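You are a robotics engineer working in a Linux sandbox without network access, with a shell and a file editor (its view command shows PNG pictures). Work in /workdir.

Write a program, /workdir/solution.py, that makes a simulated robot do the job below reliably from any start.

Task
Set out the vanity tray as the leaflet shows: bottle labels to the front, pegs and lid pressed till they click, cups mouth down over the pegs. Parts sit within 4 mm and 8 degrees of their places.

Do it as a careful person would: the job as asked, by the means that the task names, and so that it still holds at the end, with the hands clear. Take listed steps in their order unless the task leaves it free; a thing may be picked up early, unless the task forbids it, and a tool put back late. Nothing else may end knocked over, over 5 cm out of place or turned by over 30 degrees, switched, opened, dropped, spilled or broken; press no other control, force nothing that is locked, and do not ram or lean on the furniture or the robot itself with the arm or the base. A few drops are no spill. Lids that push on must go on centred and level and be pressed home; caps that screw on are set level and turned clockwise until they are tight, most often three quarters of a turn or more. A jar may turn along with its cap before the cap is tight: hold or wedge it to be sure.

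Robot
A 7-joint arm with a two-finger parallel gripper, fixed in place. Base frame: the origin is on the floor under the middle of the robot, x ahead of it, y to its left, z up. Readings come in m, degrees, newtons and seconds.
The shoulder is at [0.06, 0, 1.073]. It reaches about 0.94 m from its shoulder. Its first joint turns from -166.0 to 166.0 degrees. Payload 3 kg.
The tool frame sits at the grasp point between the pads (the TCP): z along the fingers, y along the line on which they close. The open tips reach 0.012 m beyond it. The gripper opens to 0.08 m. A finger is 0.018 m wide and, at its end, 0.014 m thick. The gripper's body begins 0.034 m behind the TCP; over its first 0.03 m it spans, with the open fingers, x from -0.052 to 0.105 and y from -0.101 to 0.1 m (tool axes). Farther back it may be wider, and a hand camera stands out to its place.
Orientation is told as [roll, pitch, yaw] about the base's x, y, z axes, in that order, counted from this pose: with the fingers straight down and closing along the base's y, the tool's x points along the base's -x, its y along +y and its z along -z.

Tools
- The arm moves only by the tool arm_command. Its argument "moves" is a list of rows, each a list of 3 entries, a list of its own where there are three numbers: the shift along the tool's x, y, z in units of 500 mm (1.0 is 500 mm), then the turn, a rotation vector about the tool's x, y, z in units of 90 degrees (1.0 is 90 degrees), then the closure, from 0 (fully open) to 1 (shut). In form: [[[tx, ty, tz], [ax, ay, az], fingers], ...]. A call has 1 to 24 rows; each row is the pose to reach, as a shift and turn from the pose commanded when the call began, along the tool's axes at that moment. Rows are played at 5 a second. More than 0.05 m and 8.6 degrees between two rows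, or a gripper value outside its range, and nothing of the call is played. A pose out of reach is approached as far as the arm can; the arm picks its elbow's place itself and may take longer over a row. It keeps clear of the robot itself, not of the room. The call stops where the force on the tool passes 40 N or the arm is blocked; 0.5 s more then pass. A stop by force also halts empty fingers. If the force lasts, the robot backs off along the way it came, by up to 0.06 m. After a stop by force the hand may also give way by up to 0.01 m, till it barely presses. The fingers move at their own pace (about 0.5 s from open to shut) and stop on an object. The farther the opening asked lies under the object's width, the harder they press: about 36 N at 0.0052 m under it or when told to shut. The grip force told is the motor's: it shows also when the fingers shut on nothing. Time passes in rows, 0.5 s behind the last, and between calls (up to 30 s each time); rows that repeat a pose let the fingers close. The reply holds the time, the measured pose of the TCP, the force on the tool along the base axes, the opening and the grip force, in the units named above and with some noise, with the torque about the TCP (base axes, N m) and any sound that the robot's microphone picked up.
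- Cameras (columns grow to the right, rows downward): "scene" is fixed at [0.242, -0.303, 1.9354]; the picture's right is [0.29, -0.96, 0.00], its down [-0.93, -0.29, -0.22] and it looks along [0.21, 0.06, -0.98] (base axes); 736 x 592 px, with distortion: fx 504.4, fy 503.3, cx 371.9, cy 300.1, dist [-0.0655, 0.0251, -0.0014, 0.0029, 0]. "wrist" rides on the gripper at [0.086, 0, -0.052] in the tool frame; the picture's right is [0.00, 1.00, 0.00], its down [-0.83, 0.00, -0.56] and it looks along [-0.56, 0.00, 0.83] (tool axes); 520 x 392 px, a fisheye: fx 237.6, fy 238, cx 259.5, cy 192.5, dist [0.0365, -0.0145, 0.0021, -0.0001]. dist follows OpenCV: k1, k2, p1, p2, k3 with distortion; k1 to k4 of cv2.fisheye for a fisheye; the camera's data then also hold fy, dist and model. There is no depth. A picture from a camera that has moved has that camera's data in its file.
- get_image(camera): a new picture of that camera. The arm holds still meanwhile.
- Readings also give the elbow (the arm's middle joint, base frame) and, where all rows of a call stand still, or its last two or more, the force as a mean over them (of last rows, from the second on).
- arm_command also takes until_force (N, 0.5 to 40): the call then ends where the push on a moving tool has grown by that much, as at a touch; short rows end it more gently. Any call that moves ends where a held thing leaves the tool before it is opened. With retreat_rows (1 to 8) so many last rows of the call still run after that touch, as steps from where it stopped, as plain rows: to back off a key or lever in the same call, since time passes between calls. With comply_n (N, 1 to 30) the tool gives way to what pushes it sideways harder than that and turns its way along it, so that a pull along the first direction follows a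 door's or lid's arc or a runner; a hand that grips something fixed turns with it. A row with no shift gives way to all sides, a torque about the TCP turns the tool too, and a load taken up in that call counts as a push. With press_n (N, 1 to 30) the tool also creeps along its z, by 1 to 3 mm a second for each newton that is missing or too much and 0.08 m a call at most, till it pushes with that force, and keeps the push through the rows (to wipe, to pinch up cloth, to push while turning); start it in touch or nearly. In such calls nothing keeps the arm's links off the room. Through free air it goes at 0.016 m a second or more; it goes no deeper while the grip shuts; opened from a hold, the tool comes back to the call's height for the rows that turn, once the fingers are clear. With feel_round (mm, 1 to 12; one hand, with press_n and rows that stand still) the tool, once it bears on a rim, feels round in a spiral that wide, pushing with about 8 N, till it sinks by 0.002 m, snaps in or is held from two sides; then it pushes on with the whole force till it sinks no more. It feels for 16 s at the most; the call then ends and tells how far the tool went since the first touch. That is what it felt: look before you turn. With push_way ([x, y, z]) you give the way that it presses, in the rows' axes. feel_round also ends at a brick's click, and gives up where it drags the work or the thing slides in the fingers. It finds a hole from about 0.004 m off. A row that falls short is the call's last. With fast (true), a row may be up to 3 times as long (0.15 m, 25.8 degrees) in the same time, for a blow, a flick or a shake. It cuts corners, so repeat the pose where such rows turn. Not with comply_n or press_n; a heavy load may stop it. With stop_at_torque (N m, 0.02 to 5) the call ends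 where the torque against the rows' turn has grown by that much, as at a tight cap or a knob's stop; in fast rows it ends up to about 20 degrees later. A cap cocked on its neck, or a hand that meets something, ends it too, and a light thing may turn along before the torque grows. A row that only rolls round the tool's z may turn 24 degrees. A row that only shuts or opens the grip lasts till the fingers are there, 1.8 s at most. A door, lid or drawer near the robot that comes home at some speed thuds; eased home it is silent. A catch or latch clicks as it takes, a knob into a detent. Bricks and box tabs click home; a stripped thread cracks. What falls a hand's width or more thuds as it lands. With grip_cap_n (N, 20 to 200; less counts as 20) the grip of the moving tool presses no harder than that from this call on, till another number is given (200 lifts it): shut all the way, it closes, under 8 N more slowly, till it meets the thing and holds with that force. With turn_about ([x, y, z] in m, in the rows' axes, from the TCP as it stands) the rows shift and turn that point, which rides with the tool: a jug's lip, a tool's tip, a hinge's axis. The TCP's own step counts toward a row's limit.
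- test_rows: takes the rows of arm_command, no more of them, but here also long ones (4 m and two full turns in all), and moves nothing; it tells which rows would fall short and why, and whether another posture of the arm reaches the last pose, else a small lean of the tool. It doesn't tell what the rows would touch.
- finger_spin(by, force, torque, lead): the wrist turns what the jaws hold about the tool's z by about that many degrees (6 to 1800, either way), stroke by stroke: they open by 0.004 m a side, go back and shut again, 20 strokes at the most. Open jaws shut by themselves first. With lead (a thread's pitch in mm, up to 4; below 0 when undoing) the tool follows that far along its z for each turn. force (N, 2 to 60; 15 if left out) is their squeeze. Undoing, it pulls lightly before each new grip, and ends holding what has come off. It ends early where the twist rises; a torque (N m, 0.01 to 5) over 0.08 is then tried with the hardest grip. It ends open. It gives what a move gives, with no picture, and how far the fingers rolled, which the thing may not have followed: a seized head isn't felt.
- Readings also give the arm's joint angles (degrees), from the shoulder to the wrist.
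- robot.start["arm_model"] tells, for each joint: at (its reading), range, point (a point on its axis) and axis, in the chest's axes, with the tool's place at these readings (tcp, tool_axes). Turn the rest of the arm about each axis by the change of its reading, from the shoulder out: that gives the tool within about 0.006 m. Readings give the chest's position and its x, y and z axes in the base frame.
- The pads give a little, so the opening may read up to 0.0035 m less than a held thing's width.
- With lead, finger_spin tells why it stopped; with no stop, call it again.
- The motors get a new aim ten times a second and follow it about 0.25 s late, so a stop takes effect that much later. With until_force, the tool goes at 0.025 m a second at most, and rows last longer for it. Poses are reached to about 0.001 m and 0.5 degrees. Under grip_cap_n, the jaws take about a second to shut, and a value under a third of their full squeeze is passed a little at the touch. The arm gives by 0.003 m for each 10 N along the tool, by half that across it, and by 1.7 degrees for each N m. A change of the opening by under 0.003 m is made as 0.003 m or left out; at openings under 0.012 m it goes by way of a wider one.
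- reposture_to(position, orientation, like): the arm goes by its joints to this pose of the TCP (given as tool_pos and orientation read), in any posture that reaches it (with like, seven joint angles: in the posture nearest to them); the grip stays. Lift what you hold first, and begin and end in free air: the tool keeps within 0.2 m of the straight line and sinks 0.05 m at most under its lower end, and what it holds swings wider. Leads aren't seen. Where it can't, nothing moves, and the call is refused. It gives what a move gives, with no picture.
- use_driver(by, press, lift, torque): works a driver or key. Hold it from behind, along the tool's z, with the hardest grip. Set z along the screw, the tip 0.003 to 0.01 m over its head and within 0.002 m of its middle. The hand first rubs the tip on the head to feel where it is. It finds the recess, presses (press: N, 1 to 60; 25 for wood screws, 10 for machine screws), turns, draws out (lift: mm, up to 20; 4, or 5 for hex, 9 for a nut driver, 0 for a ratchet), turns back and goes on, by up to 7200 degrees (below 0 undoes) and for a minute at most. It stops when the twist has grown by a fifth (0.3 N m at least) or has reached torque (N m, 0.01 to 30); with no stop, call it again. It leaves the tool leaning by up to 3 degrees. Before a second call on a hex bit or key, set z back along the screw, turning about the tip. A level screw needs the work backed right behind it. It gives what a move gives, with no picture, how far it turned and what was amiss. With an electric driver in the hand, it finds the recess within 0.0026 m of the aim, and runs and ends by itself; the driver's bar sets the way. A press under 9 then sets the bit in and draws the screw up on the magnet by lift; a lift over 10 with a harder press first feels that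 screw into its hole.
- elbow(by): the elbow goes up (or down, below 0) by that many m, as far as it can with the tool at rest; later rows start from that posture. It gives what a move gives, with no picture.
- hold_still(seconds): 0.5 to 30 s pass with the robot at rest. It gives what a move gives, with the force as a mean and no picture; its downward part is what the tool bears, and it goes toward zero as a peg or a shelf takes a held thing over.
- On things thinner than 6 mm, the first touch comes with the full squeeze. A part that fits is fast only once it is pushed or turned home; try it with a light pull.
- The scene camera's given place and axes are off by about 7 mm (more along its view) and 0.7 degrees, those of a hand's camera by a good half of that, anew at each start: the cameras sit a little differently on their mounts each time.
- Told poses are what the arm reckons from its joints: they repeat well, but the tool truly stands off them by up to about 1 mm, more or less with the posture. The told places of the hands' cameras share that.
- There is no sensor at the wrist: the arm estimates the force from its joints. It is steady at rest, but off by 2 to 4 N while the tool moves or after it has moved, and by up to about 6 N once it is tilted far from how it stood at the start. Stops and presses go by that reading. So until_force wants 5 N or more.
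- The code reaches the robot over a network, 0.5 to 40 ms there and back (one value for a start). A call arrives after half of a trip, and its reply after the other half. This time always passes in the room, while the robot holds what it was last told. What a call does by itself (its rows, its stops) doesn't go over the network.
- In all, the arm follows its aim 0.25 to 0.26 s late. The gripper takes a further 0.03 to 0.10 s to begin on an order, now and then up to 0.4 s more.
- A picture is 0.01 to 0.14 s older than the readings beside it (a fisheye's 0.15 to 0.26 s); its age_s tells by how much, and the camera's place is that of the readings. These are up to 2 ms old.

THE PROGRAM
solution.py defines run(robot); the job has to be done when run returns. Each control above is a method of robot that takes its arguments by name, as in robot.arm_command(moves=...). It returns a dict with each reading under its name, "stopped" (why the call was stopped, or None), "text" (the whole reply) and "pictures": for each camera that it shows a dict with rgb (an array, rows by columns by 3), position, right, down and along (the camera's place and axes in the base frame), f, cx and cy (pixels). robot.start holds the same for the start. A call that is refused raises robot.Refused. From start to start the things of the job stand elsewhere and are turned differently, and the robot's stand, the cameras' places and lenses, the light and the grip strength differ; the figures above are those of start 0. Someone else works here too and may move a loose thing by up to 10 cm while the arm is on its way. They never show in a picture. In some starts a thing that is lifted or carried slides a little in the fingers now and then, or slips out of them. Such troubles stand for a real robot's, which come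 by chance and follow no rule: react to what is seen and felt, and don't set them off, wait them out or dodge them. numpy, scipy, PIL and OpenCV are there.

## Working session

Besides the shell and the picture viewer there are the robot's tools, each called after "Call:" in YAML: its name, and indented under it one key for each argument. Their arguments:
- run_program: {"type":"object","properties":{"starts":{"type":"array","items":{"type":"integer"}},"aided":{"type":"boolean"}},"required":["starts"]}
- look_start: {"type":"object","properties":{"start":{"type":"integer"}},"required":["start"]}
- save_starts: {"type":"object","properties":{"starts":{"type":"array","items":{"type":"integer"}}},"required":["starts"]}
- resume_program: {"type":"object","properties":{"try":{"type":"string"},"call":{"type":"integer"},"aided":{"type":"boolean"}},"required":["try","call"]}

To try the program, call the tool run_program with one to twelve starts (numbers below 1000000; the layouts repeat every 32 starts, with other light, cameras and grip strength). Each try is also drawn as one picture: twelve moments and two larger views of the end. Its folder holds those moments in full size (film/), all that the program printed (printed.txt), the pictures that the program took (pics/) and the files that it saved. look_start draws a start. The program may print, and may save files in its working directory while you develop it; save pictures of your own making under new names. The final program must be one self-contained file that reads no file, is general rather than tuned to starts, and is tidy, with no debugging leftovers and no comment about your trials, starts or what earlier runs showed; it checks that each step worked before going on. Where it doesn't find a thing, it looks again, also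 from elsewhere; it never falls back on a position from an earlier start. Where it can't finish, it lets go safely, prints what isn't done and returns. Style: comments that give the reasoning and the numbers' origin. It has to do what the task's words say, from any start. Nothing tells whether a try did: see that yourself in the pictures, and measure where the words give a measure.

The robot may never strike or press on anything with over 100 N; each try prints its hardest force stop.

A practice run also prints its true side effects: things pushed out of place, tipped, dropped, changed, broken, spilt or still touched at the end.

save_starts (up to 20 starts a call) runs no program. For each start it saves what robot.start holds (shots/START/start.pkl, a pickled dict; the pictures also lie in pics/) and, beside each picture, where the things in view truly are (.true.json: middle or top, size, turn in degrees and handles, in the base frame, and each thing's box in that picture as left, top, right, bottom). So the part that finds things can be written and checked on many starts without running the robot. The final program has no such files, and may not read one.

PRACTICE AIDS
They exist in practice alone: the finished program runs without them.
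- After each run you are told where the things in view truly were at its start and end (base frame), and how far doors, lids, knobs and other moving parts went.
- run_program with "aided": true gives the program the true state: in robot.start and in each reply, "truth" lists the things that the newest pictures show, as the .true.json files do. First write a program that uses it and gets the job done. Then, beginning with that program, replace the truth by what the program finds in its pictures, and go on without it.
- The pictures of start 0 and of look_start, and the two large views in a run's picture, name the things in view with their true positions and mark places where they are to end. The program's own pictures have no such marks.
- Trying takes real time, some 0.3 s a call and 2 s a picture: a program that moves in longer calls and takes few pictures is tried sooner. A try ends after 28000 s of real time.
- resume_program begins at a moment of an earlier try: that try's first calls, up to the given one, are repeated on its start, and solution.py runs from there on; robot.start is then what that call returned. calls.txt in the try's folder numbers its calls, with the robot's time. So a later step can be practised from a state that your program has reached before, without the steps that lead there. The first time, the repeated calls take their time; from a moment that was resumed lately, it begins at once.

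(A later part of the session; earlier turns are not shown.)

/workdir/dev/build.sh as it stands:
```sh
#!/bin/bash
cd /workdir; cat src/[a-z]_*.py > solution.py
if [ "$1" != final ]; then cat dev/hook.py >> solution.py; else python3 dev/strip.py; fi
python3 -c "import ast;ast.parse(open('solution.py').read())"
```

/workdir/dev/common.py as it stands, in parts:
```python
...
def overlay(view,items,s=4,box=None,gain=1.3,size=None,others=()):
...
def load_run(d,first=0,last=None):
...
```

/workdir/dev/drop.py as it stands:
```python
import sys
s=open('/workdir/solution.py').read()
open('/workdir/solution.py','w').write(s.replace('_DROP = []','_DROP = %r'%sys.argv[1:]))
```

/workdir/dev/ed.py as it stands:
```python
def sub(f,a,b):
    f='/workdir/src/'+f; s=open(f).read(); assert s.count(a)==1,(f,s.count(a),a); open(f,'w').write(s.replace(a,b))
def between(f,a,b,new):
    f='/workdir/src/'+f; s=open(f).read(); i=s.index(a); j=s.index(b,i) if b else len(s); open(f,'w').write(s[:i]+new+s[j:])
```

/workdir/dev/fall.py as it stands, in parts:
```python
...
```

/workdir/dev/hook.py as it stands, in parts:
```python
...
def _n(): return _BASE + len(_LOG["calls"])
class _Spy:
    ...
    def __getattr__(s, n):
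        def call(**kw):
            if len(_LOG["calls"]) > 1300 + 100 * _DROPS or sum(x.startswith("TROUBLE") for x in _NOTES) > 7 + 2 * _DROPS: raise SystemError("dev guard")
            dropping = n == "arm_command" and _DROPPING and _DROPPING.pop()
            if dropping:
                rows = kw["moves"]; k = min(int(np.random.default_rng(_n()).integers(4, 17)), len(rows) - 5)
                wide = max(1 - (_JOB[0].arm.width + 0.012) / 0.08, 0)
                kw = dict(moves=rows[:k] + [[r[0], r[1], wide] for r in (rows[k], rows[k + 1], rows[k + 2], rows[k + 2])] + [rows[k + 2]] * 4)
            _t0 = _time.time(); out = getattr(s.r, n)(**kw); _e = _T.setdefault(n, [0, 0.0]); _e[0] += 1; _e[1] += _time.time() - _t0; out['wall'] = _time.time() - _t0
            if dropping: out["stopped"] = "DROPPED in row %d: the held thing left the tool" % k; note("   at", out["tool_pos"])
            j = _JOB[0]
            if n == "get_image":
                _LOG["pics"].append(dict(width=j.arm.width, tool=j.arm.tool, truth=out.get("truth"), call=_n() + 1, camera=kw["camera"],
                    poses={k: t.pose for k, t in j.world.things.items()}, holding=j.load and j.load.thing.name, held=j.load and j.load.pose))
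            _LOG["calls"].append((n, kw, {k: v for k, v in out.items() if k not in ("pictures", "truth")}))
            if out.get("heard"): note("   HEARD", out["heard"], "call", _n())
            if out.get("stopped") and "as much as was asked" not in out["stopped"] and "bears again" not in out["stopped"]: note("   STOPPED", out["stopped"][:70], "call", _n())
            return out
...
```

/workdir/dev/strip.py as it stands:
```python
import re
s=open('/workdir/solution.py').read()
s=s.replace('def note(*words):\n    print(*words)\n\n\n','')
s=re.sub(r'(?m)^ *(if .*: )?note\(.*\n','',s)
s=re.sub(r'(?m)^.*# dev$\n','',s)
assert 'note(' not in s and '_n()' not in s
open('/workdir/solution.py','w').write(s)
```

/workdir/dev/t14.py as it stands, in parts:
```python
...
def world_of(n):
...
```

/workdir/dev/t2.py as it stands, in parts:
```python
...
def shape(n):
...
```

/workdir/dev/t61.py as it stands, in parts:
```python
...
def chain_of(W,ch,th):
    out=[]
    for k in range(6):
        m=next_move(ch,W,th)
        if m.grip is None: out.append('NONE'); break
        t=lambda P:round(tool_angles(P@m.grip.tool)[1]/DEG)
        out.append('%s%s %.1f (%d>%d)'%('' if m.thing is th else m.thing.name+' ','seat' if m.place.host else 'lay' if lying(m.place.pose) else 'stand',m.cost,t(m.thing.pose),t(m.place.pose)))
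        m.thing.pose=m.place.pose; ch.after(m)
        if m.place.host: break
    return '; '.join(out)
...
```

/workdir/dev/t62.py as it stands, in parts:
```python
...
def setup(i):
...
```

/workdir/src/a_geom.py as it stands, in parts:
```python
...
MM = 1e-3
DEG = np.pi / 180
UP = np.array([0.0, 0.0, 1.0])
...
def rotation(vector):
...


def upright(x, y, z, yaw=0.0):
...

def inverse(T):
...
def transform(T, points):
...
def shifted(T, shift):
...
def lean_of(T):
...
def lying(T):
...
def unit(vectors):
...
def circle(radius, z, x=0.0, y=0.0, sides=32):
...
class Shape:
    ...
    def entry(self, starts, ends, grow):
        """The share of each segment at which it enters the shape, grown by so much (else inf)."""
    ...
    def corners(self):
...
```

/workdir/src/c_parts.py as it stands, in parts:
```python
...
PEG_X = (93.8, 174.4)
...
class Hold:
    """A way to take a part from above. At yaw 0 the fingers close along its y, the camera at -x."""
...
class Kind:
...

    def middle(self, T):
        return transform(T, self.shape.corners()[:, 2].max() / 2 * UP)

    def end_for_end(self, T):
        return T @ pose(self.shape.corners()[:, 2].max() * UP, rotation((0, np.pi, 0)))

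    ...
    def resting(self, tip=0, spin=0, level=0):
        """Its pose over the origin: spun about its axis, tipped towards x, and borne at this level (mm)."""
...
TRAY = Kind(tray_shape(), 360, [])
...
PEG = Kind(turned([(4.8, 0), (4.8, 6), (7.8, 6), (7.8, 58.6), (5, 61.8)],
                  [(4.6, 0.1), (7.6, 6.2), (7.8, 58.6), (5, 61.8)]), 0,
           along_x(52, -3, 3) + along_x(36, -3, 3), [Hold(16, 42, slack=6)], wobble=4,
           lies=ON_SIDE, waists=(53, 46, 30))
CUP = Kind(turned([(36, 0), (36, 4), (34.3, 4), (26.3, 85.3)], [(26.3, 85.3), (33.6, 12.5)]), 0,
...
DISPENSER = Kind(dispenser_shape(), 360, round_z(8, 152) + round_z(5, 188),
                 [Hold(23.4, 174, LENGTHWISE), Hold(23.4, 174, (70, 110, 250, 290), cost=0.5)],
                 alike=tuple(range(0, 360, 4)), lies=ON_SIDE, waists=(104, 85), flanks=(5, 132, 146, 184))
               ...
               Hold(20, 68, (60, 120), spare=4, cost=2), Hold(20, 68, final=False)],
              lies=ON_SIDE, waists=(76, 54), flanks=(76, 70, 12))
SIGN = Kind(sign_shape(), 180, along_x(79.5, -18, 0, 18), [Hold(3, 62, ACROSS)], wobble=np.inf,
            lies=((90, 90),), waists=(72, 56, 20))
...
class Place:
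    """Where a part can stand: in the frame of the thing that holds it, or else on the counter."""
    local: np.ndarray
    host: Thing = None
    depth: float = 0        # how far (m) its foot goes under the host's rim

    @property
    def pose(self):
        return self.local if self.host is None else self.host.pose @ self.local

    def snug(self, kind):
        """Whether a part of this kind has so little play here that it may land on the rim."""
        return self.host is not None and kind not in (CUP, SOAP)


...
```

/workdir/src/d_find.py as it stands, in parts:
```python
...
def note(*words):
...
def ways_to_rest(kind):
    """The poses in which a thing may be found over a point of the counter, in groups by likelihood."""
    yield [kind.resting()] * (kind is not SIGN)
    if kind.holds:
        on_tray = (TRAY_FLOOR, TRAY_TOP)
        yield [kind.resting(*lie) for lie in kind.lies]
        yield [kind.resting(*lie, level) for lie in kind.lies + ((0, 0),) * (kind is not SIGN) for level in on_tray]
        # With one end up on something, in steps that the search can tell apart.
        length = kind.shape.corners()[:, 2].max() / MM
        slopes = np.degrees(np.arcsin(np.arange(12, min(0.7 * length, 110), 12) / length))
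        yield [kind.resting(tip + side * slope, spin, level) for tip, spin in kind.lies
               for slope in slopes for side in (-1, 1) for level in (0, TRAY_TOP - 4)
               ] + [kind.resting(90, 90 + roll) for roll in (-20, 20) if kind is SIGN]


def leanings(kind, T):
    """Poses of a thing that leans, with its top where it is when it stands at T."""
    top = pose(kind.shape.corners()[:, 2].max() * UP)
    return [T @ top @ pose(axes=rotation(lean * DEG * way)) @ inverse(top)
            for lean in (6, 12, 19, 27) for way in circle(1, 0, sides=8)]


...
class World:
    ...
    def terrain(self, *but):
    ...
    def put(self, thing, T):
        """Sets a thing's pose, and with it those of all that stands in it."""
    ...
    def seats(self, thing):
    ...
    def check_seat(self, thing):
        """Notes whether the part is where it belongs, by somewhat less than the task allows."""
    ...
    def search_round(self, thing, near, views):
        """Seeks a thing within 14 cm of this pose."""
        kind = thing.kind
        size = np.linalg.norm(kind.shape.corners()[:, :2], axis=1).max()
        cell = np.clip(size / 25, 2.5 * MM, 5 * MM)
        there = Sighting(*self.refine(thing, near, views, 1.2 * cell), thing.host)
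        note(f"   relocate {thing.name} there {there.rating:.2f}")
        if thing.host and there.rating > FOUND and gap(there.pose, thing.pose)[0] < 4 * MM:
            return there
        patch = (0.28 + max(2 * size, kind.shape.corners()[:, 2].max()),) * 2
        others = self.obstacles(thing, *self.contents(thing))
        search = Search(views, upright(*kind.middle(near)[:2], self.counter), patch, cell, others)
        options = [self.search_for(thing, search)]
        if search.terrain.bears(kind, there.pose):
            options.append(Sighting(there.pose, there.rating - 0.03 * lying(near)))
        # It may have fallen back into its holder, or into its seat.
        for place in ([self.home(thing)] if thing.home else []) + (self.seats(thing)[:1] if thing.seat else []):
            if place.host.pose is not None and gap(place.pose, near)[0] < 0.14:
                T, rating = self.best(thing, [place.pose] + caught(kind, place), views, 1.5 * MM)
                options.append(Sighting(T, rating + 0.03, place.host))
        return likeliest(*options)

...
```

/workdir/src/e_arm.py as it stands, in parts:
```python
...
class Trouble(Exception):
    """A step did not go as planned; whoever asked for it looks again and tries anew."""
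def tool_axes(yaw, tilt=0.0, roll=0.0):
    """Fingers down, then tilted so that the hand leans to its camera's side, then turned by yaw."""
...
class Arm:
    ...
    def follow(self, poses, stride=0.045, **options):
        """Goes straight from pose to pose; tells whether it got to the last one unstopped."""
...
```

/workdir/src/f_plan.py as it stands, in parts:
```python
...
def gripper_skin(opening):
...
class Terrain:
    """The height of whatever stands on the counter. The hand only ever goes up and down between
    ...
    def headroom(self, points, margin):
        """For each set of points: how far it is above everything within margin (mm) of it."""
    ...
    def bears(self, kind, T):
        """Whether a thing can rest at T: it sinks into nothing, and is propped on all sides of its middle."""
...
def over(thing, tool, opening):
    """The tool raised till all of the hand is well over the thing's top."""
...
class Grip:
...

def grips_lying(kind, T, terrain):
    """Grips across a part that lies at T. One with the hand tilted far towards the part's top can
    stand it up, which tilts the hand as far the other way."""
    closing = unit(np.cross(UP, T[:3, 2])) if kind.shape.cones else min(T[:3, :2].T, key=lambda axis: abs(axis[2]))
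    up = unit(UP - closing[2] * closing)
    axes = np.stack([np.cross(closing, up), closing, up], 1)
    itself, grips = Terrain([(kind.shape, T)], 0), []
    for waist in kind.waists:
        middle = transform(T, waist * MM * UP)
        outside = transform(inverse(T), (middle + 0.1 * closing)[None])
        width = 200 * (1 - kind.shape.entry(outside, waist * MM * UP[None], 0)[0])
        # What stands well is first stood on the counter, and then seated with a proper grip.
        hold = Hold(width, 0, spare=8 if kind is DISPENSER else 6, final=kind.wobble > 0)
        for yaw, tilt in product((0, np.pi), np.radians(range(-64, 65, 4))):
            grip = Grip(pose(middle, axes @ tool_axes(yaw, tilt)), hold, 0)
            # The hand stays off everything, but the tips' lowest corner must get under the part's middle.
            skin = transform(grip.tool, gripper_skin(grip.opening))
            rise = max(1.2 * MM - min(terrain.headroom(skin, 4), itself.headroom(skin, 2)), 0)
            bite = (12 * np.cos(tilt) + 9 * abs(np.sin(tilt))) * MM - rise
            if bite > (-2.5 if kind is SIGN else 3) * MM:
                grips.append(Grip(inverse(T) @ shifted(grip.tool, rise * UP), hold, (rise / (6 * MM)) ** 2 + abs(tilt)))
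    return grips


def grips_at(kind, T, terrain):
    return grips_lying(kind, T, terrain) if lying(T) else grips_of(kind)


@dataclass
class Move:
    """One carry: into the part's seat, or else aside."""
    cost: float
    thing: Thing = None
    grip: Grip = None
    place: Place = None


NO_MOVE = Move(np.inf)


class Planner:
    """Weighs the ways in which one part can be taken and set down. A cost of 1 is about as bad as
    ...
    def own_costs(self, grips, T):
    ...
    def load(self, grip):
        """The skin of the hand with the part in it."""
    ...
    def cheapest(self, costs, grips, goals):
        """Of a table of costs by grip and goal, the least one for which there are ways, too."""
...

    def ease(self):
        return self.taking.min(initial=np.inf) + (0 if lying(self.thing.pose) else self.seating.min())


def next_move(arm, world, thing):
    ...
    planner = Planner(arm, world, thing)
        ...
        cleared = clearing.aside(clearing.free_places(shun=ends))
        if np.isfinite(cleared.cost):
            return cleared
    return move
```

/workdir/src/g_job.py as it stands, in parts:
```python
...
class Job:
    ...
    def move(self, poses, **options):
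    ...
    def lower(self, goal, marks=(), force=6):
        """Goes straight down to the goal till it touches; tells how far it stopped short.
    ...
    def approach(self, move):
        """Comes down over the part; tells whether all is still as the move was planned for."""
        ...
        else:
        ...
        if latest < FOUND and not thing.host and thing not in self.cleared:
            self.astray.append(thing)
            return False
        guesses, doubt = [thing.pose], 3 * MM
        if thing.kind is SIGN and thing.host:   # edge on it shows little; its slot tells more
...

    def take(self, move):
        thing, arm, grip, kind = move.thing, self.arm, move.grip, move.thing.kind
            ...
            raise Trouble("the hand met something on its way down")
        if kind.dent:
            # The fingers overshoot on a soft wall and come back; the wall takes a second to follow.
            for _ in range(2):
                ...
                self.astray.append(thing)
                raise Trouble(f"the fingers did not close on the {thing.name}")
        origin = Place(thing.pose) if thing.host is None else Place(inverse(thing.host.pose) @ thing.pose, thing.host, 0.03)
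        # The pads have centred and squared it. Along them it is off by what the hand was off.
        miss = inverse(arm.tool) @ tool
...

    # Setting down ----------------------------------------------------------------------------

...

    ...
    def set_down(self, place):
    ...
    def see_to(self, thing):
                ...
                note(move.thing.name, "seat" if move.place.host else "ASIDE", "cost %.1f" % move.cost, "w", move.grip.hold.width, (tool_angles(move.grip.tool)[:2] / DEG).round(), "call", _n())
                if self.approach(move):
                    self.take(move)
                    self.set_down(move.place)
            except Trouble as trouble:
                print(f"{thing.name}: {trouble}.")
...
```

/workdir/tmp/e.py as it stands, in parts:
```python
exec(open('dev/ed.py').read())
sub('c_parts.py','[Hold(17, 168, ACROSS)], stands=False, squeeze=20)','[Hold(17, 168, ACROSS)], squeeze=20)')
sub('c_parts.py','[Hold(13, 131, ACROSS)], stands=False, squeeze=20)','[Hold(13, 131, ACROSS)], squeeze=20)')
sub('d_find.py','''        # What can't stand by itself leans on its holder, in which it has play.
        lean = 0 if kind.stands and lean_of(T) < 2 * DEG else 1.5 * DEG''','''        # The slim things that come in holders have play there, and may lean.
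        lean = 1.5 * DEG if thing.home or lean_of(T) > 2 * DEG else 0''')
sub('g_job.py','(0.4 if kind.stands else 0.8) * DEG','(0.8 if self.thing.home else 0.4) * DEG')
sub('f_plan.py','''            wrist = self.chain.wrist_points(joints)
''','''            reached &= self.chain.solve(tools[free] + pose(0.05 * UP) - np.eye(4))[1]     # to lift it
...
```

```bash
cd /workdir && cat > /tmp/e3.py <<'EOF'
exec(open('dev/ed.py').read())
between('f_plan.py', "def grips_lying(kind, T, terrain):", "def grips_at(kind", '''def grips_lying(kind, T, terrain):
    """Grips for a part that lies at T. One across it, with the hand tilted far towards its top, can
    stand it up, which tilts the hand as far the other way."""
    across = unit(np.cross(UP, T[:3, 2])) if kind.shape.cones else min(T[:3, :2].T, key=lambda axis: abs(axis[2]))
    pinches = []        # the way that the fingers close, the point between them, and the width there
    for waist in np.outer(kind.waists, UP) * MM:
        outside = waist + 0.1 * across @ T[:3, :3]
        pinches.append((across, transform(T, waist), 200 * (1 - kind.shape.entry(outside, waist[None], 0)[0])))
    if kind is PEG:     # short enough to be taken by its ends, as it must be if it has rolled against a wall
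        pinches += [(T[:3, 2], kind.middle(T) + off * MM * across, kind.length / MM) for off in (-6, 0, 6)]
    itself, grips = Terrain([(kind.shape, T)], 0), []
    for closing, middle, width in pinches:
        up = unit(UP - closing[2] * closing)
        axes = np.stack([np.cross(closing, up), closing, up], 1)
        # What stands well is first stood on the counter, and then seated with a proper grip.
        hold = Hold(width, 0, spare=8 if kind is DISPENSER else 6, final=kind.wobble > 0)
        for yaw, tilt in product((0, np.pi), np.radians(range(-64, 65, 4))):
            grip = Grip(pose(middle, axes @ tool_axes(yaw, tilt)), hold, 0)
            # The hand stays off everything, but the tips' lowest corner must get under the part's middle.
            skin = transform(grip.tool, gripper_skin(grip.opening))
            rise = max(1.2 * MM - min(terrain.headroom(skin, 4), itself.headroom(skin, 2)), 0)
            bite = (12 * np.cos(tilt) + 9 * abs(np.sin(tilt))) * MM - rise
            if bite > (-2.5 if kind is SIGN else 3) * MM:
                grips.append(Grip(inverse(T) @ shifted(grip.tool, rise * UP), hold, (rise / (6 * MM)) ** 2 + abs(tilt)))
    return grips


def pushes(kind, T, shift, terrain):
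    """Poses of the shut fingers, as grips, from which they can push a part that lies at T by this shift."""
    body, way, grips = transform(T, kind.shape.skin(7 * MM)), unit(shift), []
    track = np.linspace(0, 1, 12)[:, None, None] * shift
    if terrain.headroom(body + track, -6).min() < -3 * MM or not terrain.bears(kind, shifted(T, shift)):
        return []
    for yaw, tilt in product(np.arctan2(way[1], way[0]) + np.arange(4) * 90 * DEG, np.radians((0, 16, -16, 32, -32))):
        tool = pose(kind.middle(T), tool_axes(yaw, tilt))
        skin = transform(tool, gripper_skin(0))
        tips = skin[skin[:, 2] < skin[:, 2].min() + 0.012]
        back = ((body @ way).min() - (tips @ way).max() - 4 * MM) * way
        rise = max(1.2 * MM - terrain.headroom(skin + back + track, 4).min(), 0)
        overlap = body[:, 2].max() - (tips[:, 2].min() + rise)
        if overlap > 3.5 * MM:
            grips.append(Grip(inverse(T) @ shifted(tool, back + rise * UP), Hold(0, 0, spare=0), 8 * MM / overlap))
    return grips


''')
sub('c_parts.py', """    def middle(self, T):
        return transform(T, self.shape.corners()[:, 2].max() / 2 * UP)
""", """    @property
    def length(self):
        return self.shape.corners()[:, 2].max()

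    def middle(self, T):
        return transform(T, self.length / 2 * UP)
""")
sub('c_parts.py', "pose(self.shape.corners()[:, 2].max() * UP, rotation", "pose(self.length * UP, rotation")
sub('d_find.py', """        length = kind.shape.corners()[:, 2].max() / MM
""", """        length = kind.length / MM
""")
sub('d_find.py', "top = pose(kind.shape.corners()[:, 2].max() * UP)", "top = pose(kind.length * UP)")
sub('d_find.py', "max(2 * size, kind.shape.corners()[:, 2].max()),)", "max(2 * size, kind.length),)")
sub('f_plan.py', '''    def ease(self):''', '''    def shove(self):
        """For a fallen part that no grip gets at: a push, along it or across, to where one does."""
        kind, T, moves = self.thing.kind, self.thing.pose, [NO_MOVE]
        ways = circle(1, 0, sides=4) @ rotation(np.arctan2(T[1, 2], T[0, 2]) * UP).T
        for way, distance in product(ways, (0.012, 0.025, 0.05, 0.1, 0.16)):
            goal, grips = shifted(T, distance * way), pushes(kind, T, distance * way, self.terrain)
            if grips and (distance < 0.03 or self.world.extent.find_simplex(kind.middle(goal)[:2]) >= 0):
                later = self.costs(grips_lying(kind, goal, self.terrain), [goal]).min(initial=np.inf)
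                costs = self.costs(grips, [T, goal]).sum(1) + self.own_costs(grips, T) + later + distance / 0.02
                cost, grip, _ = self.cheapest(costs[:, None], grips, [goal])
                moves.append(Move(cost, self.thing, grip, Place(goal)))
        return min(moves, key=lambda move: move.cost)

    def ease(self):''')
sub('f_plan.py', """        if np.isfinite(cleared.cost):
            return cleared
    return move""", """        if np.isfinite(cleared.cost):
            return cleared
    return planner.shove() if lying(thing.pose) else move""")
sub('g_job.py', '''    # Setting down ---''', '''    def shove(self, move):
        """Pushes a fallen part out of a tight corner, slowly, so that it does not roll on."""
        thing, arm = move.thing, self.arm
        self.astray.append(thing)
        self.descend(thing.pose @ move.grip.tool)
        self.world.put(thing, move.place.pose)
        arm.follow([move.place.pose @ move.grip.tool], stride=4 * MM, until_force=10)
        note("  shoved", arm.state["stopped"], 1000 * (arm.tool - move.place.pose @ move.grip.tool)[:3, 3])
        self.move([over(thing, arm.aimed, 0)], stride=0.012)

    # Setting down ---''')
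between('g_job.py', """    def take(self, move):""", """        if kind.dent:
            # The fingers overshoot""", '''    def descend(self, tool, feel=0.0):
        """Brings the empty hand straight down to this pose, or by up to feel farther, till it touches."""
        self.move([shifted(tool, (self.arm.tool[2, 3] - tool[2, 3]) * UP)])
        if self.lower(shifted(tool, -feel * UP), marks=[feel] * bool(feel), force=8) > 3 * MM + feel:
            raise Trouble("the hand met something on its way down")

    def take(self, move):
        thing, arm, grip, kind = move.thing, self.arm, move.grip, move.thing.kind
        tool = thing.pose @ grip.tool
        self.astray.append(thing)   # until it is in the fingers
        # For the edges of the thin sign, the tips must be right down on what it lies on.
        self.descend(tool, feel=3 * MM * (kind is SIGN and lying(thing.pose)))
''')
sub('g_job.py', """                self.astray.append(thing)
                raise Trouble(f"the fingers did not close on the {thing.name}")
""", """                raise Trouble(f"the fingers did not close on the {thing.name}")
        self.astray.remove(thing)
""")
sub('g_job.py', """                if self.approach(move):
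                    self.take(move)
                    self.set_down(move.place)
""", """                if not self.approach(move):
                    continue
                if move.grip.opening:
                    self.take(move)
                    self.set_down(move.place)
                else:
                    self.shove(move)
""")
sub('../dev/hook.py', "int(np.random.default_rng(_n()).integers(4, 17))", "int(np.random.default_rng(_n()).choice([2, 2, 3, 3, 3, 4, 4, 5, 5, 6, 8, 12]))")
sub('../dev/t61.py', "'seat' if m.place.host else", "'SHOVE' if not m.grip.opening else 'seat' if m.place.host else")
EOF
python3 /tmp/e3.py;  python3 dev/t62.py 2 6 18 47 14 15 19 22 23; grep -n "dropping" dev/hook.py | head; python3 - <<'EOF'
import pickle,numpy as np
L=pickle.load(open('/workdir/runs/030_start21/log.pkl','rb'))
for n,kw,out in L['calls']:
    if 'left the tool' in (out.get('stopped') or '') and out['width']<.01: print(out['stopped'], out.get('heard'))
EOF
```

```text
2 025 shampoo [  60. -131.   14.] 90 | NONE 2s
6 025 left peg [83. 56. 18.] 90 | NONE 4s
18 028 shower gel [144. 151.  14.] 90 | NONE 2s
47 031 conditioner [-72. 115.  15.] 89 | NONE 2s
14 028 left peg [345.  64.  11.] 97 | left cup stand 0.0 (0>0); lay 11.2 (4>4); seat 6.2 (24>-66) 22s
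15 028 left peg [315.  49.   7.] 90 | left cup stand 0.0 (0>0); right cup stand 0.0 (0>0); lay 7.0 (0>0); seat 5.5 (24>-66) 36s
19 028 sign [ 13. -74.  21.] 90 | NONE 3s
22 028 right peg [194.  27.  26.] 105 | lay 21.8 (-4>11); stand 15.8 (20>-70); seat 0.0 (0>0) 10s
23 028 right peg [-33. 135.   8.] 90 | stand 15.8 (20>-70); seat 0.0 (0>0) 4s
21:            dropping = n == "arm_command" and _DROPPING and _DROPPING.pop()
22:            if dropping:
27:            if dropping: out["stopped"] = "DROPPED in row %d: the held thing left the tool" % k; note("   at", out["tool_pos"])
stopped in row 4: the held thing left the tool; the commanded pose is now the measured one None
stopped in row 7: the held thing left the tool; the commanded pose is now the measured one None
stopped in row 4: the held thing left the tool; the commanded pose is now the measured one None
```

```bash
cd /workdir && cat > /tmp/d2.py <<'EOF'
import sys; B=sys.argv[1:]; sys.argv=sys.argv[:1]
exec(open('/workdir/dev/t62.py').read().split("if __name__")[0])
np.set_printoptions(precision=1)
for i in map(int,B):
    W,ch,th=setup(i); P=Planner(ch,W,th); kind=th.kind;T=th.pose; terrain=P.terrain
    ways = circle(1, 0, sides=4) @ rotation(np.arctan2(T[1, 2], T[0, 2]) * UP).T
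    body=transform(T, kind.shape.skin(7 * MM))
    for k,way in enumerate(ways):
        out=[]
        for distance in (0.012, 0.025, 0.05, 0.1, 0.16):
            shift=distance*way; track = np.linspace(0, 1, 12)[:, None, None] * shift; goal=shifted(T,shift)
            h=terrain.headroom(body + track, -6).min()*1000; g=pushes(kind,T,shift,terrain)
            s='h%.0f b%d g%d'%(h,terrain.bears(kind,goal),len(g))
            if g: gl=grips_lying(kind, goal, terrain); s+=' L%d/%.1f c%.1f own%.1f'%(len(gl),P.costs(gl, [goal]).min(initial=np.inf),P.costs(g,[T,goal]).sum(1).min(),P.own_costs(g,T).min())
            out.append(s)
        print(i,k,' | '.join(out))
EOF
python3 /tmp/d2.py 2 6 18 47
```

```text
2 0 h0 b1 g2 L0/inf c3.6 own0.4 | h0 b1 g2 L0/inf c5.1 own0.4 | h-16 b0 g0 | h-20 b0 g0 | h-20 b0 g0
2 1 h0 b1 g0 | h-15 b0 g0 | h-20 b0 g0 | h-20 b0 g0 | h-67 b0 g0
2 2 h0 b1 g0 | h0 b1 g0 | h0 b1 g0 | h0 b1 g0 | h0 b1 g0
2 3 h-79 b0 g0 | h-84 b0 g0 | h-84 b0 g0 | h-84 b1 g0 | h-84 b1 g0
6 0 h-10 b0 g0 | h-10 b0 g0 | h-10 b0 g0 | h-10 b0 g0 | h-10 b0 g0
6 1 h-10 b0 g0 | h-10 b0 g0 | h-10 b0 g0 | h-10 b0 g0 | h-10 b0 g0
6 2 h-7 b0 g0 | h-10 b0 g0 | h-10 b0 g0 | h-10 b0 g0 | h-10 b0 g0
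6 3 h-0 b1 g20 L0/inf c0.0 own0.4 | h-0 b1 g20 L0/inf c0.0 own0.4 | h-7 b0 g0 | h-10 b0 g0 | h-10 b0 g0
18 0 h-0 b1 g1 L0/inf cinf own1.4 | h-0 b1 g0 | h-0 b1 g0 | h-0 b1 g0 | h-10 b0 g0
18 1 h-0 b1 g0 | h-0 b1 g0 | h-15 b0 g0 | h-96 b0 g0 | h-96 b0 g0
18 2 h-0 b1 g0 | h-0 b1 g0 | h-0 b1 g0 | h-0 b1 g0 | h-0 b1 g0
18 3 h-0 b1 g0 | h-5 b1 g0 | h-47 b0 g0 | h-131 b0 g0 | h-233 b0 g0
47 0 h0 b1 g0 | h0 b1 g0 | h0 b1 g0 | h0 b1 g0 | h0 b1 g0
47 1 h0 b1 g0 | h-2 b1 g0 | h-45 b0 g0 | h-133 b0 g0 | h-236 b0 g0
47 2 h0 b1 g0 | h-11 b0 g0 | h-18 b0 g0 | h-20 b0 g0 | h-20 b0 g0
47 3 h-18 b0 g0 | h-20 b0 g0 | h-205 b0 g0 | h-205 b0 g0 | h-205 b0 g0
```

```bash
cd /workdir && cat > /tmp/e4.py <<'EOF'
exec(open('dev/ed.py').read())
sub('c_parts.py', "waists=(76, 54), flanks", "waists=(76, 54, 34, 14), flanks")
sub('c_parts.py', "waists=(53, 46, 30))", "waists=(53, 46, 36, 26))")
sub('f_plan.py', "product(ways, (0.012, 0.025, 0.05, 0.1, 0.16))", "product(ways, np.array([7, 13, 19, 26, 50, 100, 160]) * MM)")
sub('f_plan.py', "spare=8 if kind is DISPENSER else 6,", "spare=np.clip(width / 4, 4.5, 7),")
sub('f_plan.py', "min(terrain.headroom(skin, 4), itself.headroom(skin, 2))", "min(terrain.headroom(skin, 2), itself.headroom(skin, 2))")
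EOF
python3 /tmp/e4.py; cat > dev/t64.py <<'EOF'
# synthetic: rolled against the tray or into a pocket
import sys; B=sys.argv[1:]; sys.argv=sys.argv[:1]
exec(open('/workdir/dev/t61.py').read())
rng=np.random.default_rng(int(B[0]))
def case(name,x,y,yaw,level=0):
    n=int(rng.integers(12)); W,ch=world_of(n); th=W.things[name]
    for o in W.things.values():
        if o is th: break
        if o.seat: o.pose=W.seats(o)[0].pose; o.clicked=True; W.check_seat(o)
    th.pose=W.tray.pose@upright(x*MM,y*MM,0,yaw*DEG)@th.kind.resting(*th.kind.lies[0],level)
    if not W.terrain(th).bears(th.kind,th.pose): return
    t0=time.time(); print(name,n,round(x),round(y),round(yaw),'|',chain_of(W,ch,th),'%.0fs'%(time.time()-t0),flush=True)
flip=lambda:180*rng.integers(2)
for r in range(2):
    case(['shampoo','conditioner','shower gel','body lotion'][rng.integers(4)],rng.uniform(-200,200),-104.5,flip())
    case(['shampoo','conditioner','shower gel','body lotion'][rng.integers(4)],234.5*rng.choice([-1,1]),rng.uniform(-60,60),90+flip())
    case('left peg',228.3,rng.uniform(-60,60),90+flip())
    a=rng.uniform(0,360); d=rng.uniform(0,19); case('left peg',rng.choice(PEG_X)-d*np.sin(a*DEG),40.1+d*np.cos(a*DEG),a,10)
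    case('right peg',rng.uniform(100,200),98.3*rng.choice([-1,1]),flip())
    case('jar',244.5,rng.uniform(-60,60),90+flip())
EOF
(python3 dev/t64.py 1 > /tmp/o1.txt & (python3 dev/t62.py 2 6; python3 dev/t64.py 2) > /tmp/o2.txt; wait); cat /tmp/o1.txt /tmp/o2.txt
```

```text
conditioner 0 180 -104 180 | SHOVE 5.1 (32>32); lay 5.6 (0>0); stand 4.1 (-48>42); seat 2.5 (0>0) 14s
shampoo 10 234 -23 270 | SHOVE 3.3 (32>32); stand 2.6 (-48>42); seat 0.5 (0>0) 11s
left peg 3 228 39 90 | lay 6.6 (0>0); seat 3.3 (-44>46) 11s
left peg 10 94 40 198 | stand 17.1 (20>-70); seat 0.0 (0>0) 5s
right peg 3 154 98 180 | lay 6.6 (0>0); seat 3.3 (-44>46) 7s
jar 3 244 35 90 | SHOVE 5.5 (-16>-16); lay 9.4 (-24>-24); stand 2.0 (-52>38); seat 0.3 (8>8) 11s
shampoo 4 -146 -104 0 | SHOVE 10.6 (-16>-16); lay 5.6 (0>0); stand 2.1 (-48>42); seat 0.5 (0>0) 18s
conditioner 0 234 -29 90 | SHOVE 3.8 (-32>-32); lay 5.6 (0>0); stand 4.1 (-48>42); seat 2.5 (0>0) 15s
left peg 5 228 -26 270 | lay 23.8 (16>16); stand 9.5 (24>-66); seat 0.0 (0>0) 11s
left peg 1 96 58 353 | SHOVE 4.2 (0>0); stand 16.8 (20>-70); seat 0.0 (0>0) 12s
right peg 3 154 98 180 | lay 6.6 (0>0); seat 3.3 (-44>46) 9s
jar 11 244 -41 90 | SHOVE 2.9 (-32>-32); lay 7.6 (-20>-20); stand 3.2 (28>-62); seat 0.3 (8>8) 18s
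2 025 shampoo [  60. -131.   14.] 90 | shower gel stand 0.0 (0>0); lay 7.3 (-44>-44); stand 2.2 (-48>42); seat 0.6 (8>8) 13s
6 025 left peg [83. 56. 18.] 90 | SHOVE 4.2 (0>0); stand 13.9 (24>-66); seat 0.3 (8>8) 12s
body lotion 4 -81 -104 0 | NONE 7s
body lotion 9 -234 12 90 | NONE 7s
left peg 10 228 -37 270 | lay 19.7 (12>12); seat 6.2 (24>-66) 8s
left peg 3 81 38 99 | SHOVE 4.0 (-16>-16); seat 9.5 (-48>42) 9s
right peg 5 115 98 180 | lay 23.7 (-16>-16); seat 8.0 (24>-66) 9s
jar 5 244 20 270 | SHOVE 8.2 (0>0); stand 12.6 (20>-70); seat 0.3 (-8>-8) 11s
shampoo 10 187 -104 180 | SHOVE 3.6 (0>0); lay 6.6 (0>0); stand 2.1 (-48>42); seat 0.5 (0>0) 20s
shower gel 3 -234 -38 90 | NONE 6s
left peg 8 228 1 90 | lay 14.3 (-12>-12); seat 4.3 (-44>46) 8s
left peg 10 180 41 279 | lay 13.7 (-4>-4); seat 6.2 (24>-66) 9s
right peg 8 147 98 180 | lay 8.2 (0>0); seat 4.6 (-48>42) 7s
jar 1 244 -47 90 | SHOVE 3.2 (-32>-32); lay 5.7 (0>0); stand 2.0 (-52>38); seat 0.3 (8>8) 19s
```

```bash
cd /workdir && dev/build.sh && python3 dev/drop.py "left peg" "orange kit" dispenser "shower gel" sign && cp -r src bak/src_032
```

```text
(no output)
```

Call:
run_program:
  starts: [6,8]
  aided: true

```text
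start 6: the program ran to its end; ended at 1168 s after 659 calls; force stops 0; side effects: none; picture: runs/032_start6/film.png
truly, at the start (base frame, m): hand wash dispenser middle [0.209, 0.524, 0.835], turned 159.0 degrees; amenity caddy middle [0.621, 0.478, 0.771], turned 34.0 degrees; shower cap carton middle [0.497, 0.456, 0.79], turned -4.0 degrees; cotton bud carton middle [0.446, 0.627, 0.79], turned -138.0 degrees; teal dental kit middle [0.36, 0.516, 0.84], turned 45.0 degrees; comb carton middle [0.332, 0.488, 0.82], turned 45.0 degrees; orange dental kit middle [0.308, 0.464, 0.84], turned 45.0 degrees; welcome sign middle [0.194, 0.348, 0.785], turned 45.0 degrees; rinse cup middle [0.785, -0.066, 0.782], turned -47.0 degrees; rinse cup middle [0.885, 0.006, 0.782], turned 91.0 degrees; shampoo miniature middle [0.775, -0.206, 0.781], turned 108.0 degrees; conditioner miniature middle [0.302, 0.136, 0.781], turned -29.0 degrees; shower gel miniature middle [0.499, -0.027, 0.781], turned -147.0 degrees; body lotion miniature middle [0.602, -0.182, 0.781], turned 53.0 degrees; china soap dish middle [0.287, 0.282, 0.751], turned 129.0 degrees; lavender soap middle [0.45, 0.069, 0.75], turned -125.0 degrees
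truly, at the end (base frame, m): hand wash dispenser middle [0.506, 0.33, 0.845], turned -45.0 degrees; amenity caddy middle [0.58, 0.261, 0.781], turned -45.0 degrees; shower cap carton middle [0.554, 0.268, 0.805], turned -44.0 degrees; cotton bud carton middle [0.586, 0.235, 0.805], turned -45.0 degrees; teal dental kit middle [0.568, 0.292, 0.85], turned -45.0 degrees; comb carton middle [0.589, 0.27, 0.83], turned -45.0 degrees; orange dental kit middle [0.611, 0.248, 0.85], turned -44.0 degrees; welcome sign middle [0.671, 0.04, 0.79], turned -45.0 degrees; rinse cup middle [0.755, 0.085, 0.792], turned -47.0 degrees; rinse cup middle [0.697, 0.144, 0.792], turned 92.0 degrees; shampoo miniature middle [0.508, 0.205, 0.791], turned -46.0 degrees; conditioner miniature middle [0.54, 0.173, 0.791], turned -45.0 degrees; shower gel miniature middle [0.572, 0.141, 0.791], turned -46.0 degrees; body lotion miniature middle [0.605, 0.109, 0.791], turned -44.0 degrees; china soap dish middle [0.453, 0.261, 0.761], turned -45.0 degrees; lavender soap middle [0.452, 0.261, 0.774], turned 134.0 degrees
left peg: the left peg slipped out of the fingers.
orange kit: the orange kit slipped out of the fingers.
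dispenser: the dispenser slipped out of the fingers.
shower gel: the shower gel slipped out of the fingers.
sign: the sign slipped out of the fingers.
The tray is set out.

start 8: the program ran to its end; ended at 1635 s after 1000 calls; force stops 0; side effects: none; picture: runs/032_start8/film.png
truly, at the start (base frame, m): hand wash dispenser middle [0.117, 0.588, 0.835], turned 131.0 degrees; amenity caddy middle [0.328, 0.482, 0.771], turned -152.0 degrees; shower cap carton middle [0.052, 0.523, 0.79], turned 132.0 degrees; cotton bud carton middle [0.059, 0.451, 0.79], turned 167.0 degrees; teal dental kit middle [0.29, 0.587, 0.84], turned 45.0 degrees; comb carton middle [0.261, 0.559, 0.82], turned 45.0 degrees; orange dental kit middle [0.237, 0.535, 0.84], turned 45.0 degrees; welcome sign middle [0.123, 0.419, 0.785], turned 45.0 degrees; rinse cup middle [0.685, -0.002, 0.782], turned -52.0 degrees; rinse cup middle [0.825, 0.131, 0.782], turned -146.0 degrees; shampoo miniature middle [0.54, 0.017, 0.781], turned 111.0 degrees; conditioner miniature middle [0.176, 0.344, 0.781], turned 179.0 degrees; shower gel miniature middle [0.381, 0.147, 0.781], turned -157.0 degrees; body lotion miniature middle [0.481, 0.04, 0.781], turned -131.0 degrees; china soap dish middle [0.266, 0.304, 0.751], turned -78.0 degrees; lavender soap middle [0.295, 0.162, 0.75], turned -127.0 degrees
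truly, at the end (base frame, m): hand wash dispenser middle [0.435, 0.4, 0.845], turned -44.0 degrees; amenity caddy middle [0.508, 0.332, 0.781], turned -45.0 degrees; shower cap carton middle [0.482, 0.339, 0.805], turned 135.0 degrees; cotton bud carton middle [0.515, 0.307, 0.805], turned 135.0 degrees; teal dental kit middle [0.495, 0.362, 0.85], turned -45.0 degrees; comb carton middle [0.516, 0.342, 0.83], turned -45.0 degrees; orange dental kit middle [0.539, 0.319, 0.85], turned -45.0 degrees; welcome sign middle [0.599, 0.112, 0.79], turned 135.0 degrees; rinse cup middle [0.628, 0.214, 0.792], turned -53.0 degrees; rinse cup middle [0.685, 0.156, 0.792], turned -148.0 degrees; shampoo miniature middle [0.439, 0.276, 0.791], turned -45.0 degrees; conditioner miniature middle [0.47, 0.244, 0.791], turned -45.0 degrees; shower gel miniature middle [0.502, 0.212, 0.791], turned -46.0 degrees; body lotion miniature middle [0.533, 0.18, 0.791], turned -47.0 degrees; china soap dish middle [0.382, 0.333, 0.761], turned 134.0 degrees; lavender soap middle [0.383, 0.332, 0.774], turned 136.0 degrees
left peg: the left peg slipped out of the fingers.
orange kit: the orange kit slipped out of the fingers.
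dispenser: the dispenser slipped out of the fingers.
shower gel: the shower gel slipped out of the fingers.
sign: the sign slipped out of the fingers.
sign: the sign does not go in.
sign: the sign does not go in.
The tray is set out.
```

```bash
cd /workdir; python3 dev/story.py 032_start6 032_start8; grep TIMES runs/032*/notes.txt; awk '/^sign seat/{f=1} f' runs/032_start8/notes.txt | grep -v "search \|there " | cut -c1-130 | head -90
```

```text
== 032_start6
left peg seat c3 @32 DROP <left peg 0.73 l1>; seat c2 @53 v
dispenser seat c0 @339 DROP <dispenser 0.37 l81> <dispenser 0.35 l81> (t80/81 e3); ASIDE c3 @382; ASIDE c3 @387 v; seat c0 @410 v
shower gel seat c2 @516 <shower ge 0.83 l0> (t0/0 e1); seat c2 @527 DROP <shower ge 0.72 l0> (t0/0 e0); seat c3 @546 v
sign seat c1 @588 <rack 0.93 l0> <sign 0.74 l2> (t0/2 e2); seat c1 @607 DROP <sign 0.56 l1> (t14/1 e20); seat c1 @627 v
The tray is set out.
== 032_start8
left peg seat c0 @34 DROP <left peg 0.37 l90> <left peg 0.35 l90>; ASIDE c9 @81 v; seat c6 @103 v
caddy ASIDE c7 @242 v; seat c0 @265 v
comb seat c4 @364 v v
dispenser seat c0 @416 DROP <dispenser 0.33 l0> <dispenser 0.32 l0> (t0/0 e3); seat c0 @460 v
sign seat c0 @650 DROP <sign 0.63 l62> <sign 0.65 l62> (t121/118 e2); ASIDE c22 @676 v; seat c7 @698 v v v v v v v v v v v v v v v v v v !!the sign does not go in 797 v; seat c9 @812 v v v v v v v v v v v v v v v v v v !!the sign does not go in 912 v; seat c9 @928 v v; seat c0 @968 v
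The tray is set out.
runs/032_start6/notes.txt:TIMES 884 cpu 186 {'arm_command': (425, 554), 'get_image': (190, 109), 'reposture_to': (40, 31), 'hold_still': (4, 3)}
runs/032_start8/notes.txt:TIMES 1252 cpu 236 {'arm_command': (700, 847), 'get_image': (248, 136), 'reposture_to': (48, 32), 'hold_still': (4, 3)}
sign seat cost 0.3 w 3 [180.   8.] call 650
  latest 0.74
  holder 0.82 [-0.1 -2.1  0. ]
  hover 0.65 [-0.6 -1.7  0.1] -0.2
  closed w2.1 f41.4 s0.72 r0.73 [ 0.1  0.2 -0.3]
   at [0.225, 0.4137, 0.8755]
   STOPPED DROPPED in row 3: the held thing left the tool call 661
TROUBLE the sign slipped out of the fingers 661
   relocate sign 0.63 [-158.8   66.1    1.4] 62
   relocate sign 0.65 [-159.2   65.8    1.3] 62
   marks [0.1 0.4]
   TRUTH sign [0.089, 0.457, 0.762] tilt 121 yaw 45.0 [0.74, 0.783] err [ 0.5  0.  -2.1] lean 118
sign ASIDE cost 21.6 w 59.999999999999986 [-90.  82.] call 676
  latest 0.48
  hover 0.58 [-0.2  0.3  0. ] 1.5
  closed w58.8 f40.7 s0.66 r0.66 [-0.9 -0.  -0.9]
  gauge 0.45 [ 0.  -0.  -0.2] slid 0.44 [ 0.5  0.  -0.6] 691
  refit 0.45 turned 0.61 [-4.3 -0.   1.4] 13
  lowered [0. 0.] [-0.1  0.6  5.8] of 0 [-0.3, 0.5, 0.7] 695
  after 0.67 rival 0.00 [ 1.4 -1.8 -0. ] 0.4
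sign seat cost 7.3 w 60.00000000000001 [-90.  42.] call 698
  latest 0.46
  hover 0.72 [ 1.2 -2.2 -0. ] -0.2
  closed w58.8 f40.7 s0.93 r0.91 [-1.4 -0.6 -0.1]
  gauge 0.71 [-1.1 -0.3  0.5] slid 0.73 [-1.  -0.3  0.3] 713
  refit 0.71 turned 0.71 [-1.1 -0.3  0.4] 0
  host 0.72 tray [-0.1  0.5  0.5]
  lowered [0. 0.] [-0.2  0.  10.4] of 10.0 [-0.5, 1.6, 3.3] 716
  gauge 0.71 [ 0.3  0.2 -0.2] slid 0.73 [ 0.9  0.1 -0.9] 721
  refit 0.71 turned 0.72 [ 0.8  0.1 -0.7] 1
  host 0.77 tray [ 0.4 -0.5  0.1]
  lowered [0. 0.] [-0.2 -0.1 10.3] of 10.0 [0.8, 0.9, 3.3] 724
  lowered [-1. -1.] [ 0.2  0.1 10.1] of 10.0 [1.7, 0.7, 2.6] 728
  lowered [1. 1.] [ 0.2 -0.4 10.1] of 10.0 [0.8, 0.4, 3.3] 732
  gauge 0.72 [ 1.7 -0.1 -1.3] slid 0.75 [ 2.1 -0.1 -1.9] 737
  refit 0.72 turned 0.76 [ 2.2 -0.1 -2.2] 3
  host 0.77 tray [-0.6  0.3  0.3]
  lowered [ 1. -1.] [0.  0.  9.8] of 10.0 [1.8, 1.1, 2.0] 740
  lowered [-1.  1.] [-0.4 -0.1  9.6] of 10.0 [0.4, 0.6, 1.7] 744
  lowered [-0.  -1.4] [-0.1 -0.3  9.7] of 10.0 [0.6, 0.4, 3.9] 748
  lowered [0.  1.4] [ 0.2 -0.4  9.5] of 10.0 [1.2, 0.2, 2.8] 752
  lowered [ 1.4 -0. ] [-0.6  0.   9.9] of 10.0 [2.2, 0.2, 4.5] 756
  lowered [-1.4  0. ] [ 0.1 -0.7  9.5] of 10.0 [0.7, 0.5, 3.4] 760
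  gauge 0.72 [ 1.5  0.2 -1.1] slid 0.76 [ 1.9  0.3 -1.8] 765
  refit 0.72 turned 0.80 [ 2.2  0.3 -2.3] 3
  host 0.77 tray [ 0.6 -0.  -0.1]
  lowered [-1.8 -1.8] [-0.2  0.3  9.6] of 10.0 [0.4, 0.5, 3.2] 768
  lowered [1.8 1.8] [ 0.7 -0.3  9.6] of 10.0 [1.0, 1.0, 4.1] 772
  lowered [ 1.8 -1.8] [0.3 0.4 9.6] of 10.0 [0.7, 0.5, 2.4] 776
  lowered [-1.8  1.8] [-0.2 -0.5  9.3] of 10.0 [0.5, 0.7, 3.0] 780
  lowered [-0.  -2.6] [-0.1 -0.1  9.2] of 10.0 [0.9, 1.9, 2.7] 784
  lowered [0.  2.6] [1.  0.5 9.1] of 10.0 [0.4, 0.7, 3.1] 788
  lowered [ 2.6 -0. ] [ 0.1 -0.1  8.7] of 10.0 [0.1, 0.8, 3.3] 792
  lowered [-2.6  0. ] [0.2 0.3 8.5] of 10.0 [0.9, 0.5, 3.7] 796
TROUBLE the sign does not go in 797
  gauge 0.41 [ 2.3  0.1 -1.2] slid 0.62 [ 4.7  0.3 -3.4] 804
  refit 0.41 turned 0.75 [ 6.3  0.2 -7.3] 9
  lowered [0. 0.] [-0.1  0.7 -0.6] of 0 [0.8, 1.1, 1.7] 807
  after 0.72 rival 0.00 [-0.7  1.2 -0.3] 2.0
sign seat cost 8.7 w 59.999999999999964 [-90.  45.] call 812
  latest 0.77
  hover 0.62 [ 0.5  0.  -0.1] 1.1
  closed w58.8 f41.6 s0.74 r0.79 [-0.6  0.1 -0.1]
  gauge 0.67 [0.2 0.2 0.1] slid 0.69 [-0.4  0.2  1.1] 828
  refit 0.67 turned 0.78 [-1.9  0.2  1.9] 2
  host 0.76 tray [-0.   0.3  0.1]
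  lowered [0. 0.] [-0.   0.  10.4] of 10.0 [0.5, 0.0, 2.9] 831
  gauge 0.68 [ 0.1  0.1 -0. ] slid 0.66 [ 0.1  0.  -0. ] 836
  refit 0.68 turned 0.69 [ 2.   0.1 -1.3] 1
  host 0.75 tray [-0.4 -0.1 -0. ]
  lowered [0. 0.] [-0.3  0.  10.2] of 10.0 [0.7, 0.3, 2.0] 839
  lowered [-1. -1.] [-0.1 -0.4 10.2] of 10.0 [0.2, 1.1, 2.5] 843
  lowered [1. 1.] [ 0.1 -0.6 10.3] of 10.0 [-0.4, -0.4, 2.8] 847
  gauge 0.64 [ 0.1 -0.4  0. ] slid 0.66 [ 1.9  0.  -1. ] 852
  refit 0.64 turned 0.68 [ 2.3  0.  -1.6] 2
  host 0.79 tray [ 0.6  0.2 -0.2]
  lowered [ 1. -1.] [ 0.1 -0.3 10.4] of 10.0 [0.0, -0.1, 3.5] 855
  lowered [-1.  1.] [ 0.  -0.1 10.6] of 10.0 [1.2, 0.3, 3.1] 859
  lowered [ 0.  -1.4] [ 0.1 -0.6 10.5] of 10.0 [-0.4, -0.4, 2.2] 863
  lowered [-0.   1.4] [ 0.1  0.1 10.5] of 10.0 [0.2, 0.2, 2.2] 867
  lowered [1.4 0. ] [ 0.2  0.  10.5] of 10.0 [0.3, 0.3, 2.7] 871
  lowered [-1.4 -0. ] [-0.2  0.1 10.5] of 10.0 [0.0, 0.2, 4.0] 875
  gauge 0.74 [ 1.2  0.1 -0.5] slid 0.77 [ 1.5  0.  -1. ] 880
  refit 0.74 turned 0.76 [ 1.4  0.1 -0.7] 1
  host 0.72 tray [-0.6 -0.1  0.1]
  lowered [-1.8 -1.8] [ 0.1 -0.7  9.9] of 10.0 [1.2, 0.5, 3.0] 883
  lowered [1.8 1.8] [-0.1 -0.4  9.5] of 10.0 [0.3, 0.3, 2.9] 887
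  lowered [ 1.8 -1.8] [ 0.1 -0.2  9.9] of 10.0 [0.5, 0.5, 2.3] 891
  lowered [-1.8  1.8] [-0.2  0.3  9.7] of 10.0 [-0.6, -0.2, 3.0] 895
  lowered [ 0.  -2.6] [-0.2 -0.2  9.9] of 10.0 [0.9, 0.7, 2.4] 899
```

```bash
cd /workdir && cat > /tmp/d3.py <<'EOF'
exec(open('/workdir/dev/fall.py').read())
d='runs/032_start8'; L=pickle.load(open(d+'/log.pkl','rb')); ims=[]
idx=[k for k,m in enumerate(L['pics']) if m['holding']=='sign' and m['call']>690]
for k in idx[2:]:
    m=L['pics'][k]; tr=[t for t in m['truth'] if t['name']=='welcome sign']; T=m['tool']@m['held']
    if tr: 
        e=(np.array(tr[0]['centre'])-SIGN.middle(T))@L['tray'][:3,:3]*1000
        print(m['call'],'truth-est (tray frame)',e.round(1),'tilt',tr[0]['tilt'],'est lean %.1f'%(lean_of(T)/DEG))
for k in [idx[2],idx[4],idx[6],idx[10],idx[12],idx[15]]:
    _,(v,)=load_run(d,k,k+1); m=v.meta
    ims.append(overlay(v,[(SIGN.shape,m['tool']@m['held']),(TRAY.shape,m['poses']['tray'])],s=1.3,box=(260,200,330,380))); print(m['call'])
cv2.imwrite('/tmp/a.png',np.vstack([np.hstack(ims[:3]),np.hstack(ims[3:])])[...,::-1])
EOF
python3 /tmp/d3.py
```

```text
711 truth-est (tray frame) [ 0.7 -1.5 -0.6] tilt 1 est lean 0.4
713 truth-est (tray frame) [ 0.  -1.3 -0.6] tilt 1 est lean 0.4
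719 truth-est (tray frame) [ 0.1 -1.9 -0.9] tilt 1 est lean 0.1
721 truth-est (tray frame) [-0.5 -1.9 -1. ] tilt 1 est lean 0.1
735 truth-est (tray frame) [ 0.6 -3.  -0.7] tilt 3 est lean 0.0
737 truth-est (tray frame) [-0.  -2.8 -0.8] tilt 3 est lean 0.1
763 truth-est (tray frame) [ 0.2 -3.1 -0.6] tilt 4 est lean 0.2
765 truth-est (tray frame) [-0.2 -2.2  0.1] tilt 4 est lean 0.2
802 truth-est (tray frame) [-0.6  0.1  4.8] tilt 101 est lean 91.3
804 truth-est (tray frame) [-0.1 -0.2  5.1] tilt 101 est lean 91.3
821 truth-est (tray frame) [ 0.8 -0.3  1.6] tilt 90 est lean 93.4
826 truth-est (tray frame) [ 0.3 -1.3 -1.3] tilt 3 est lean 0.2
828 truth-est (tray frame) [-0.3 -1.2 -1.4] tilt 3 est lean 0.2
834 truth-est (tray frame) [ 0.8 -2.6 -0.9] tilt 0 est lean 0.1
836 truth-est (tray frame) [ 0.2 -2.5 -1.5] tilt 0 est lean 0.1
850 truth-est (tray frame) [ 0.1 -2.4 -1.6] tilt 0 est lean 0.1
852 truth-est (tray frame) [-0.1 -2.8 -1.1] tilt 0 est lean 0.1
878 truth-est (tray frame) [-0.2 -2.8 -1.4] tilt 2 est lean 0.1
880 truth-est (tray frame) [ 0.  -3.7 -1.4] tilt 3 est lean 0.0
918 truth-est (tray frame) [0.6 0.  2.9] tilt 97 est lean 91.3
920 truth-est (tray frame) [ 0.5 -0.8  2.6] tilt 97 est lean 91.3
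937 truth-est (tray frame) [ 0.6 -0.1  3.1] tilt 90 est lean 92.7
942 truth-est (tray frame) [-0.3 -1.8 -1.4] tilt 2 est lean 0.2
944 truth-est (tray frame) [ 0.  -2.6 -1.6] tilt 2 est lean 0.3
950 truth-est (tray frame) [ 0.  -1.3 -1.1] tilt 2 est lean 0.2
952 truth-est (tray frame) [-0.2 -1.6 -1.2] tilt 2 est lean 0.2
977 truth-est (tray frame) [ 0.5  0.7 -0.8] tilt 10 est lean 9.7
982 truth-est (tray frame) [ 0.3 -0.  -1.5] tilt 1 est lean 0.3
984 truth-est (tray frame) [ 0.4  0.6 -0.8] tilt 1 est lean 0.2
711
719
735
802
821
834
```

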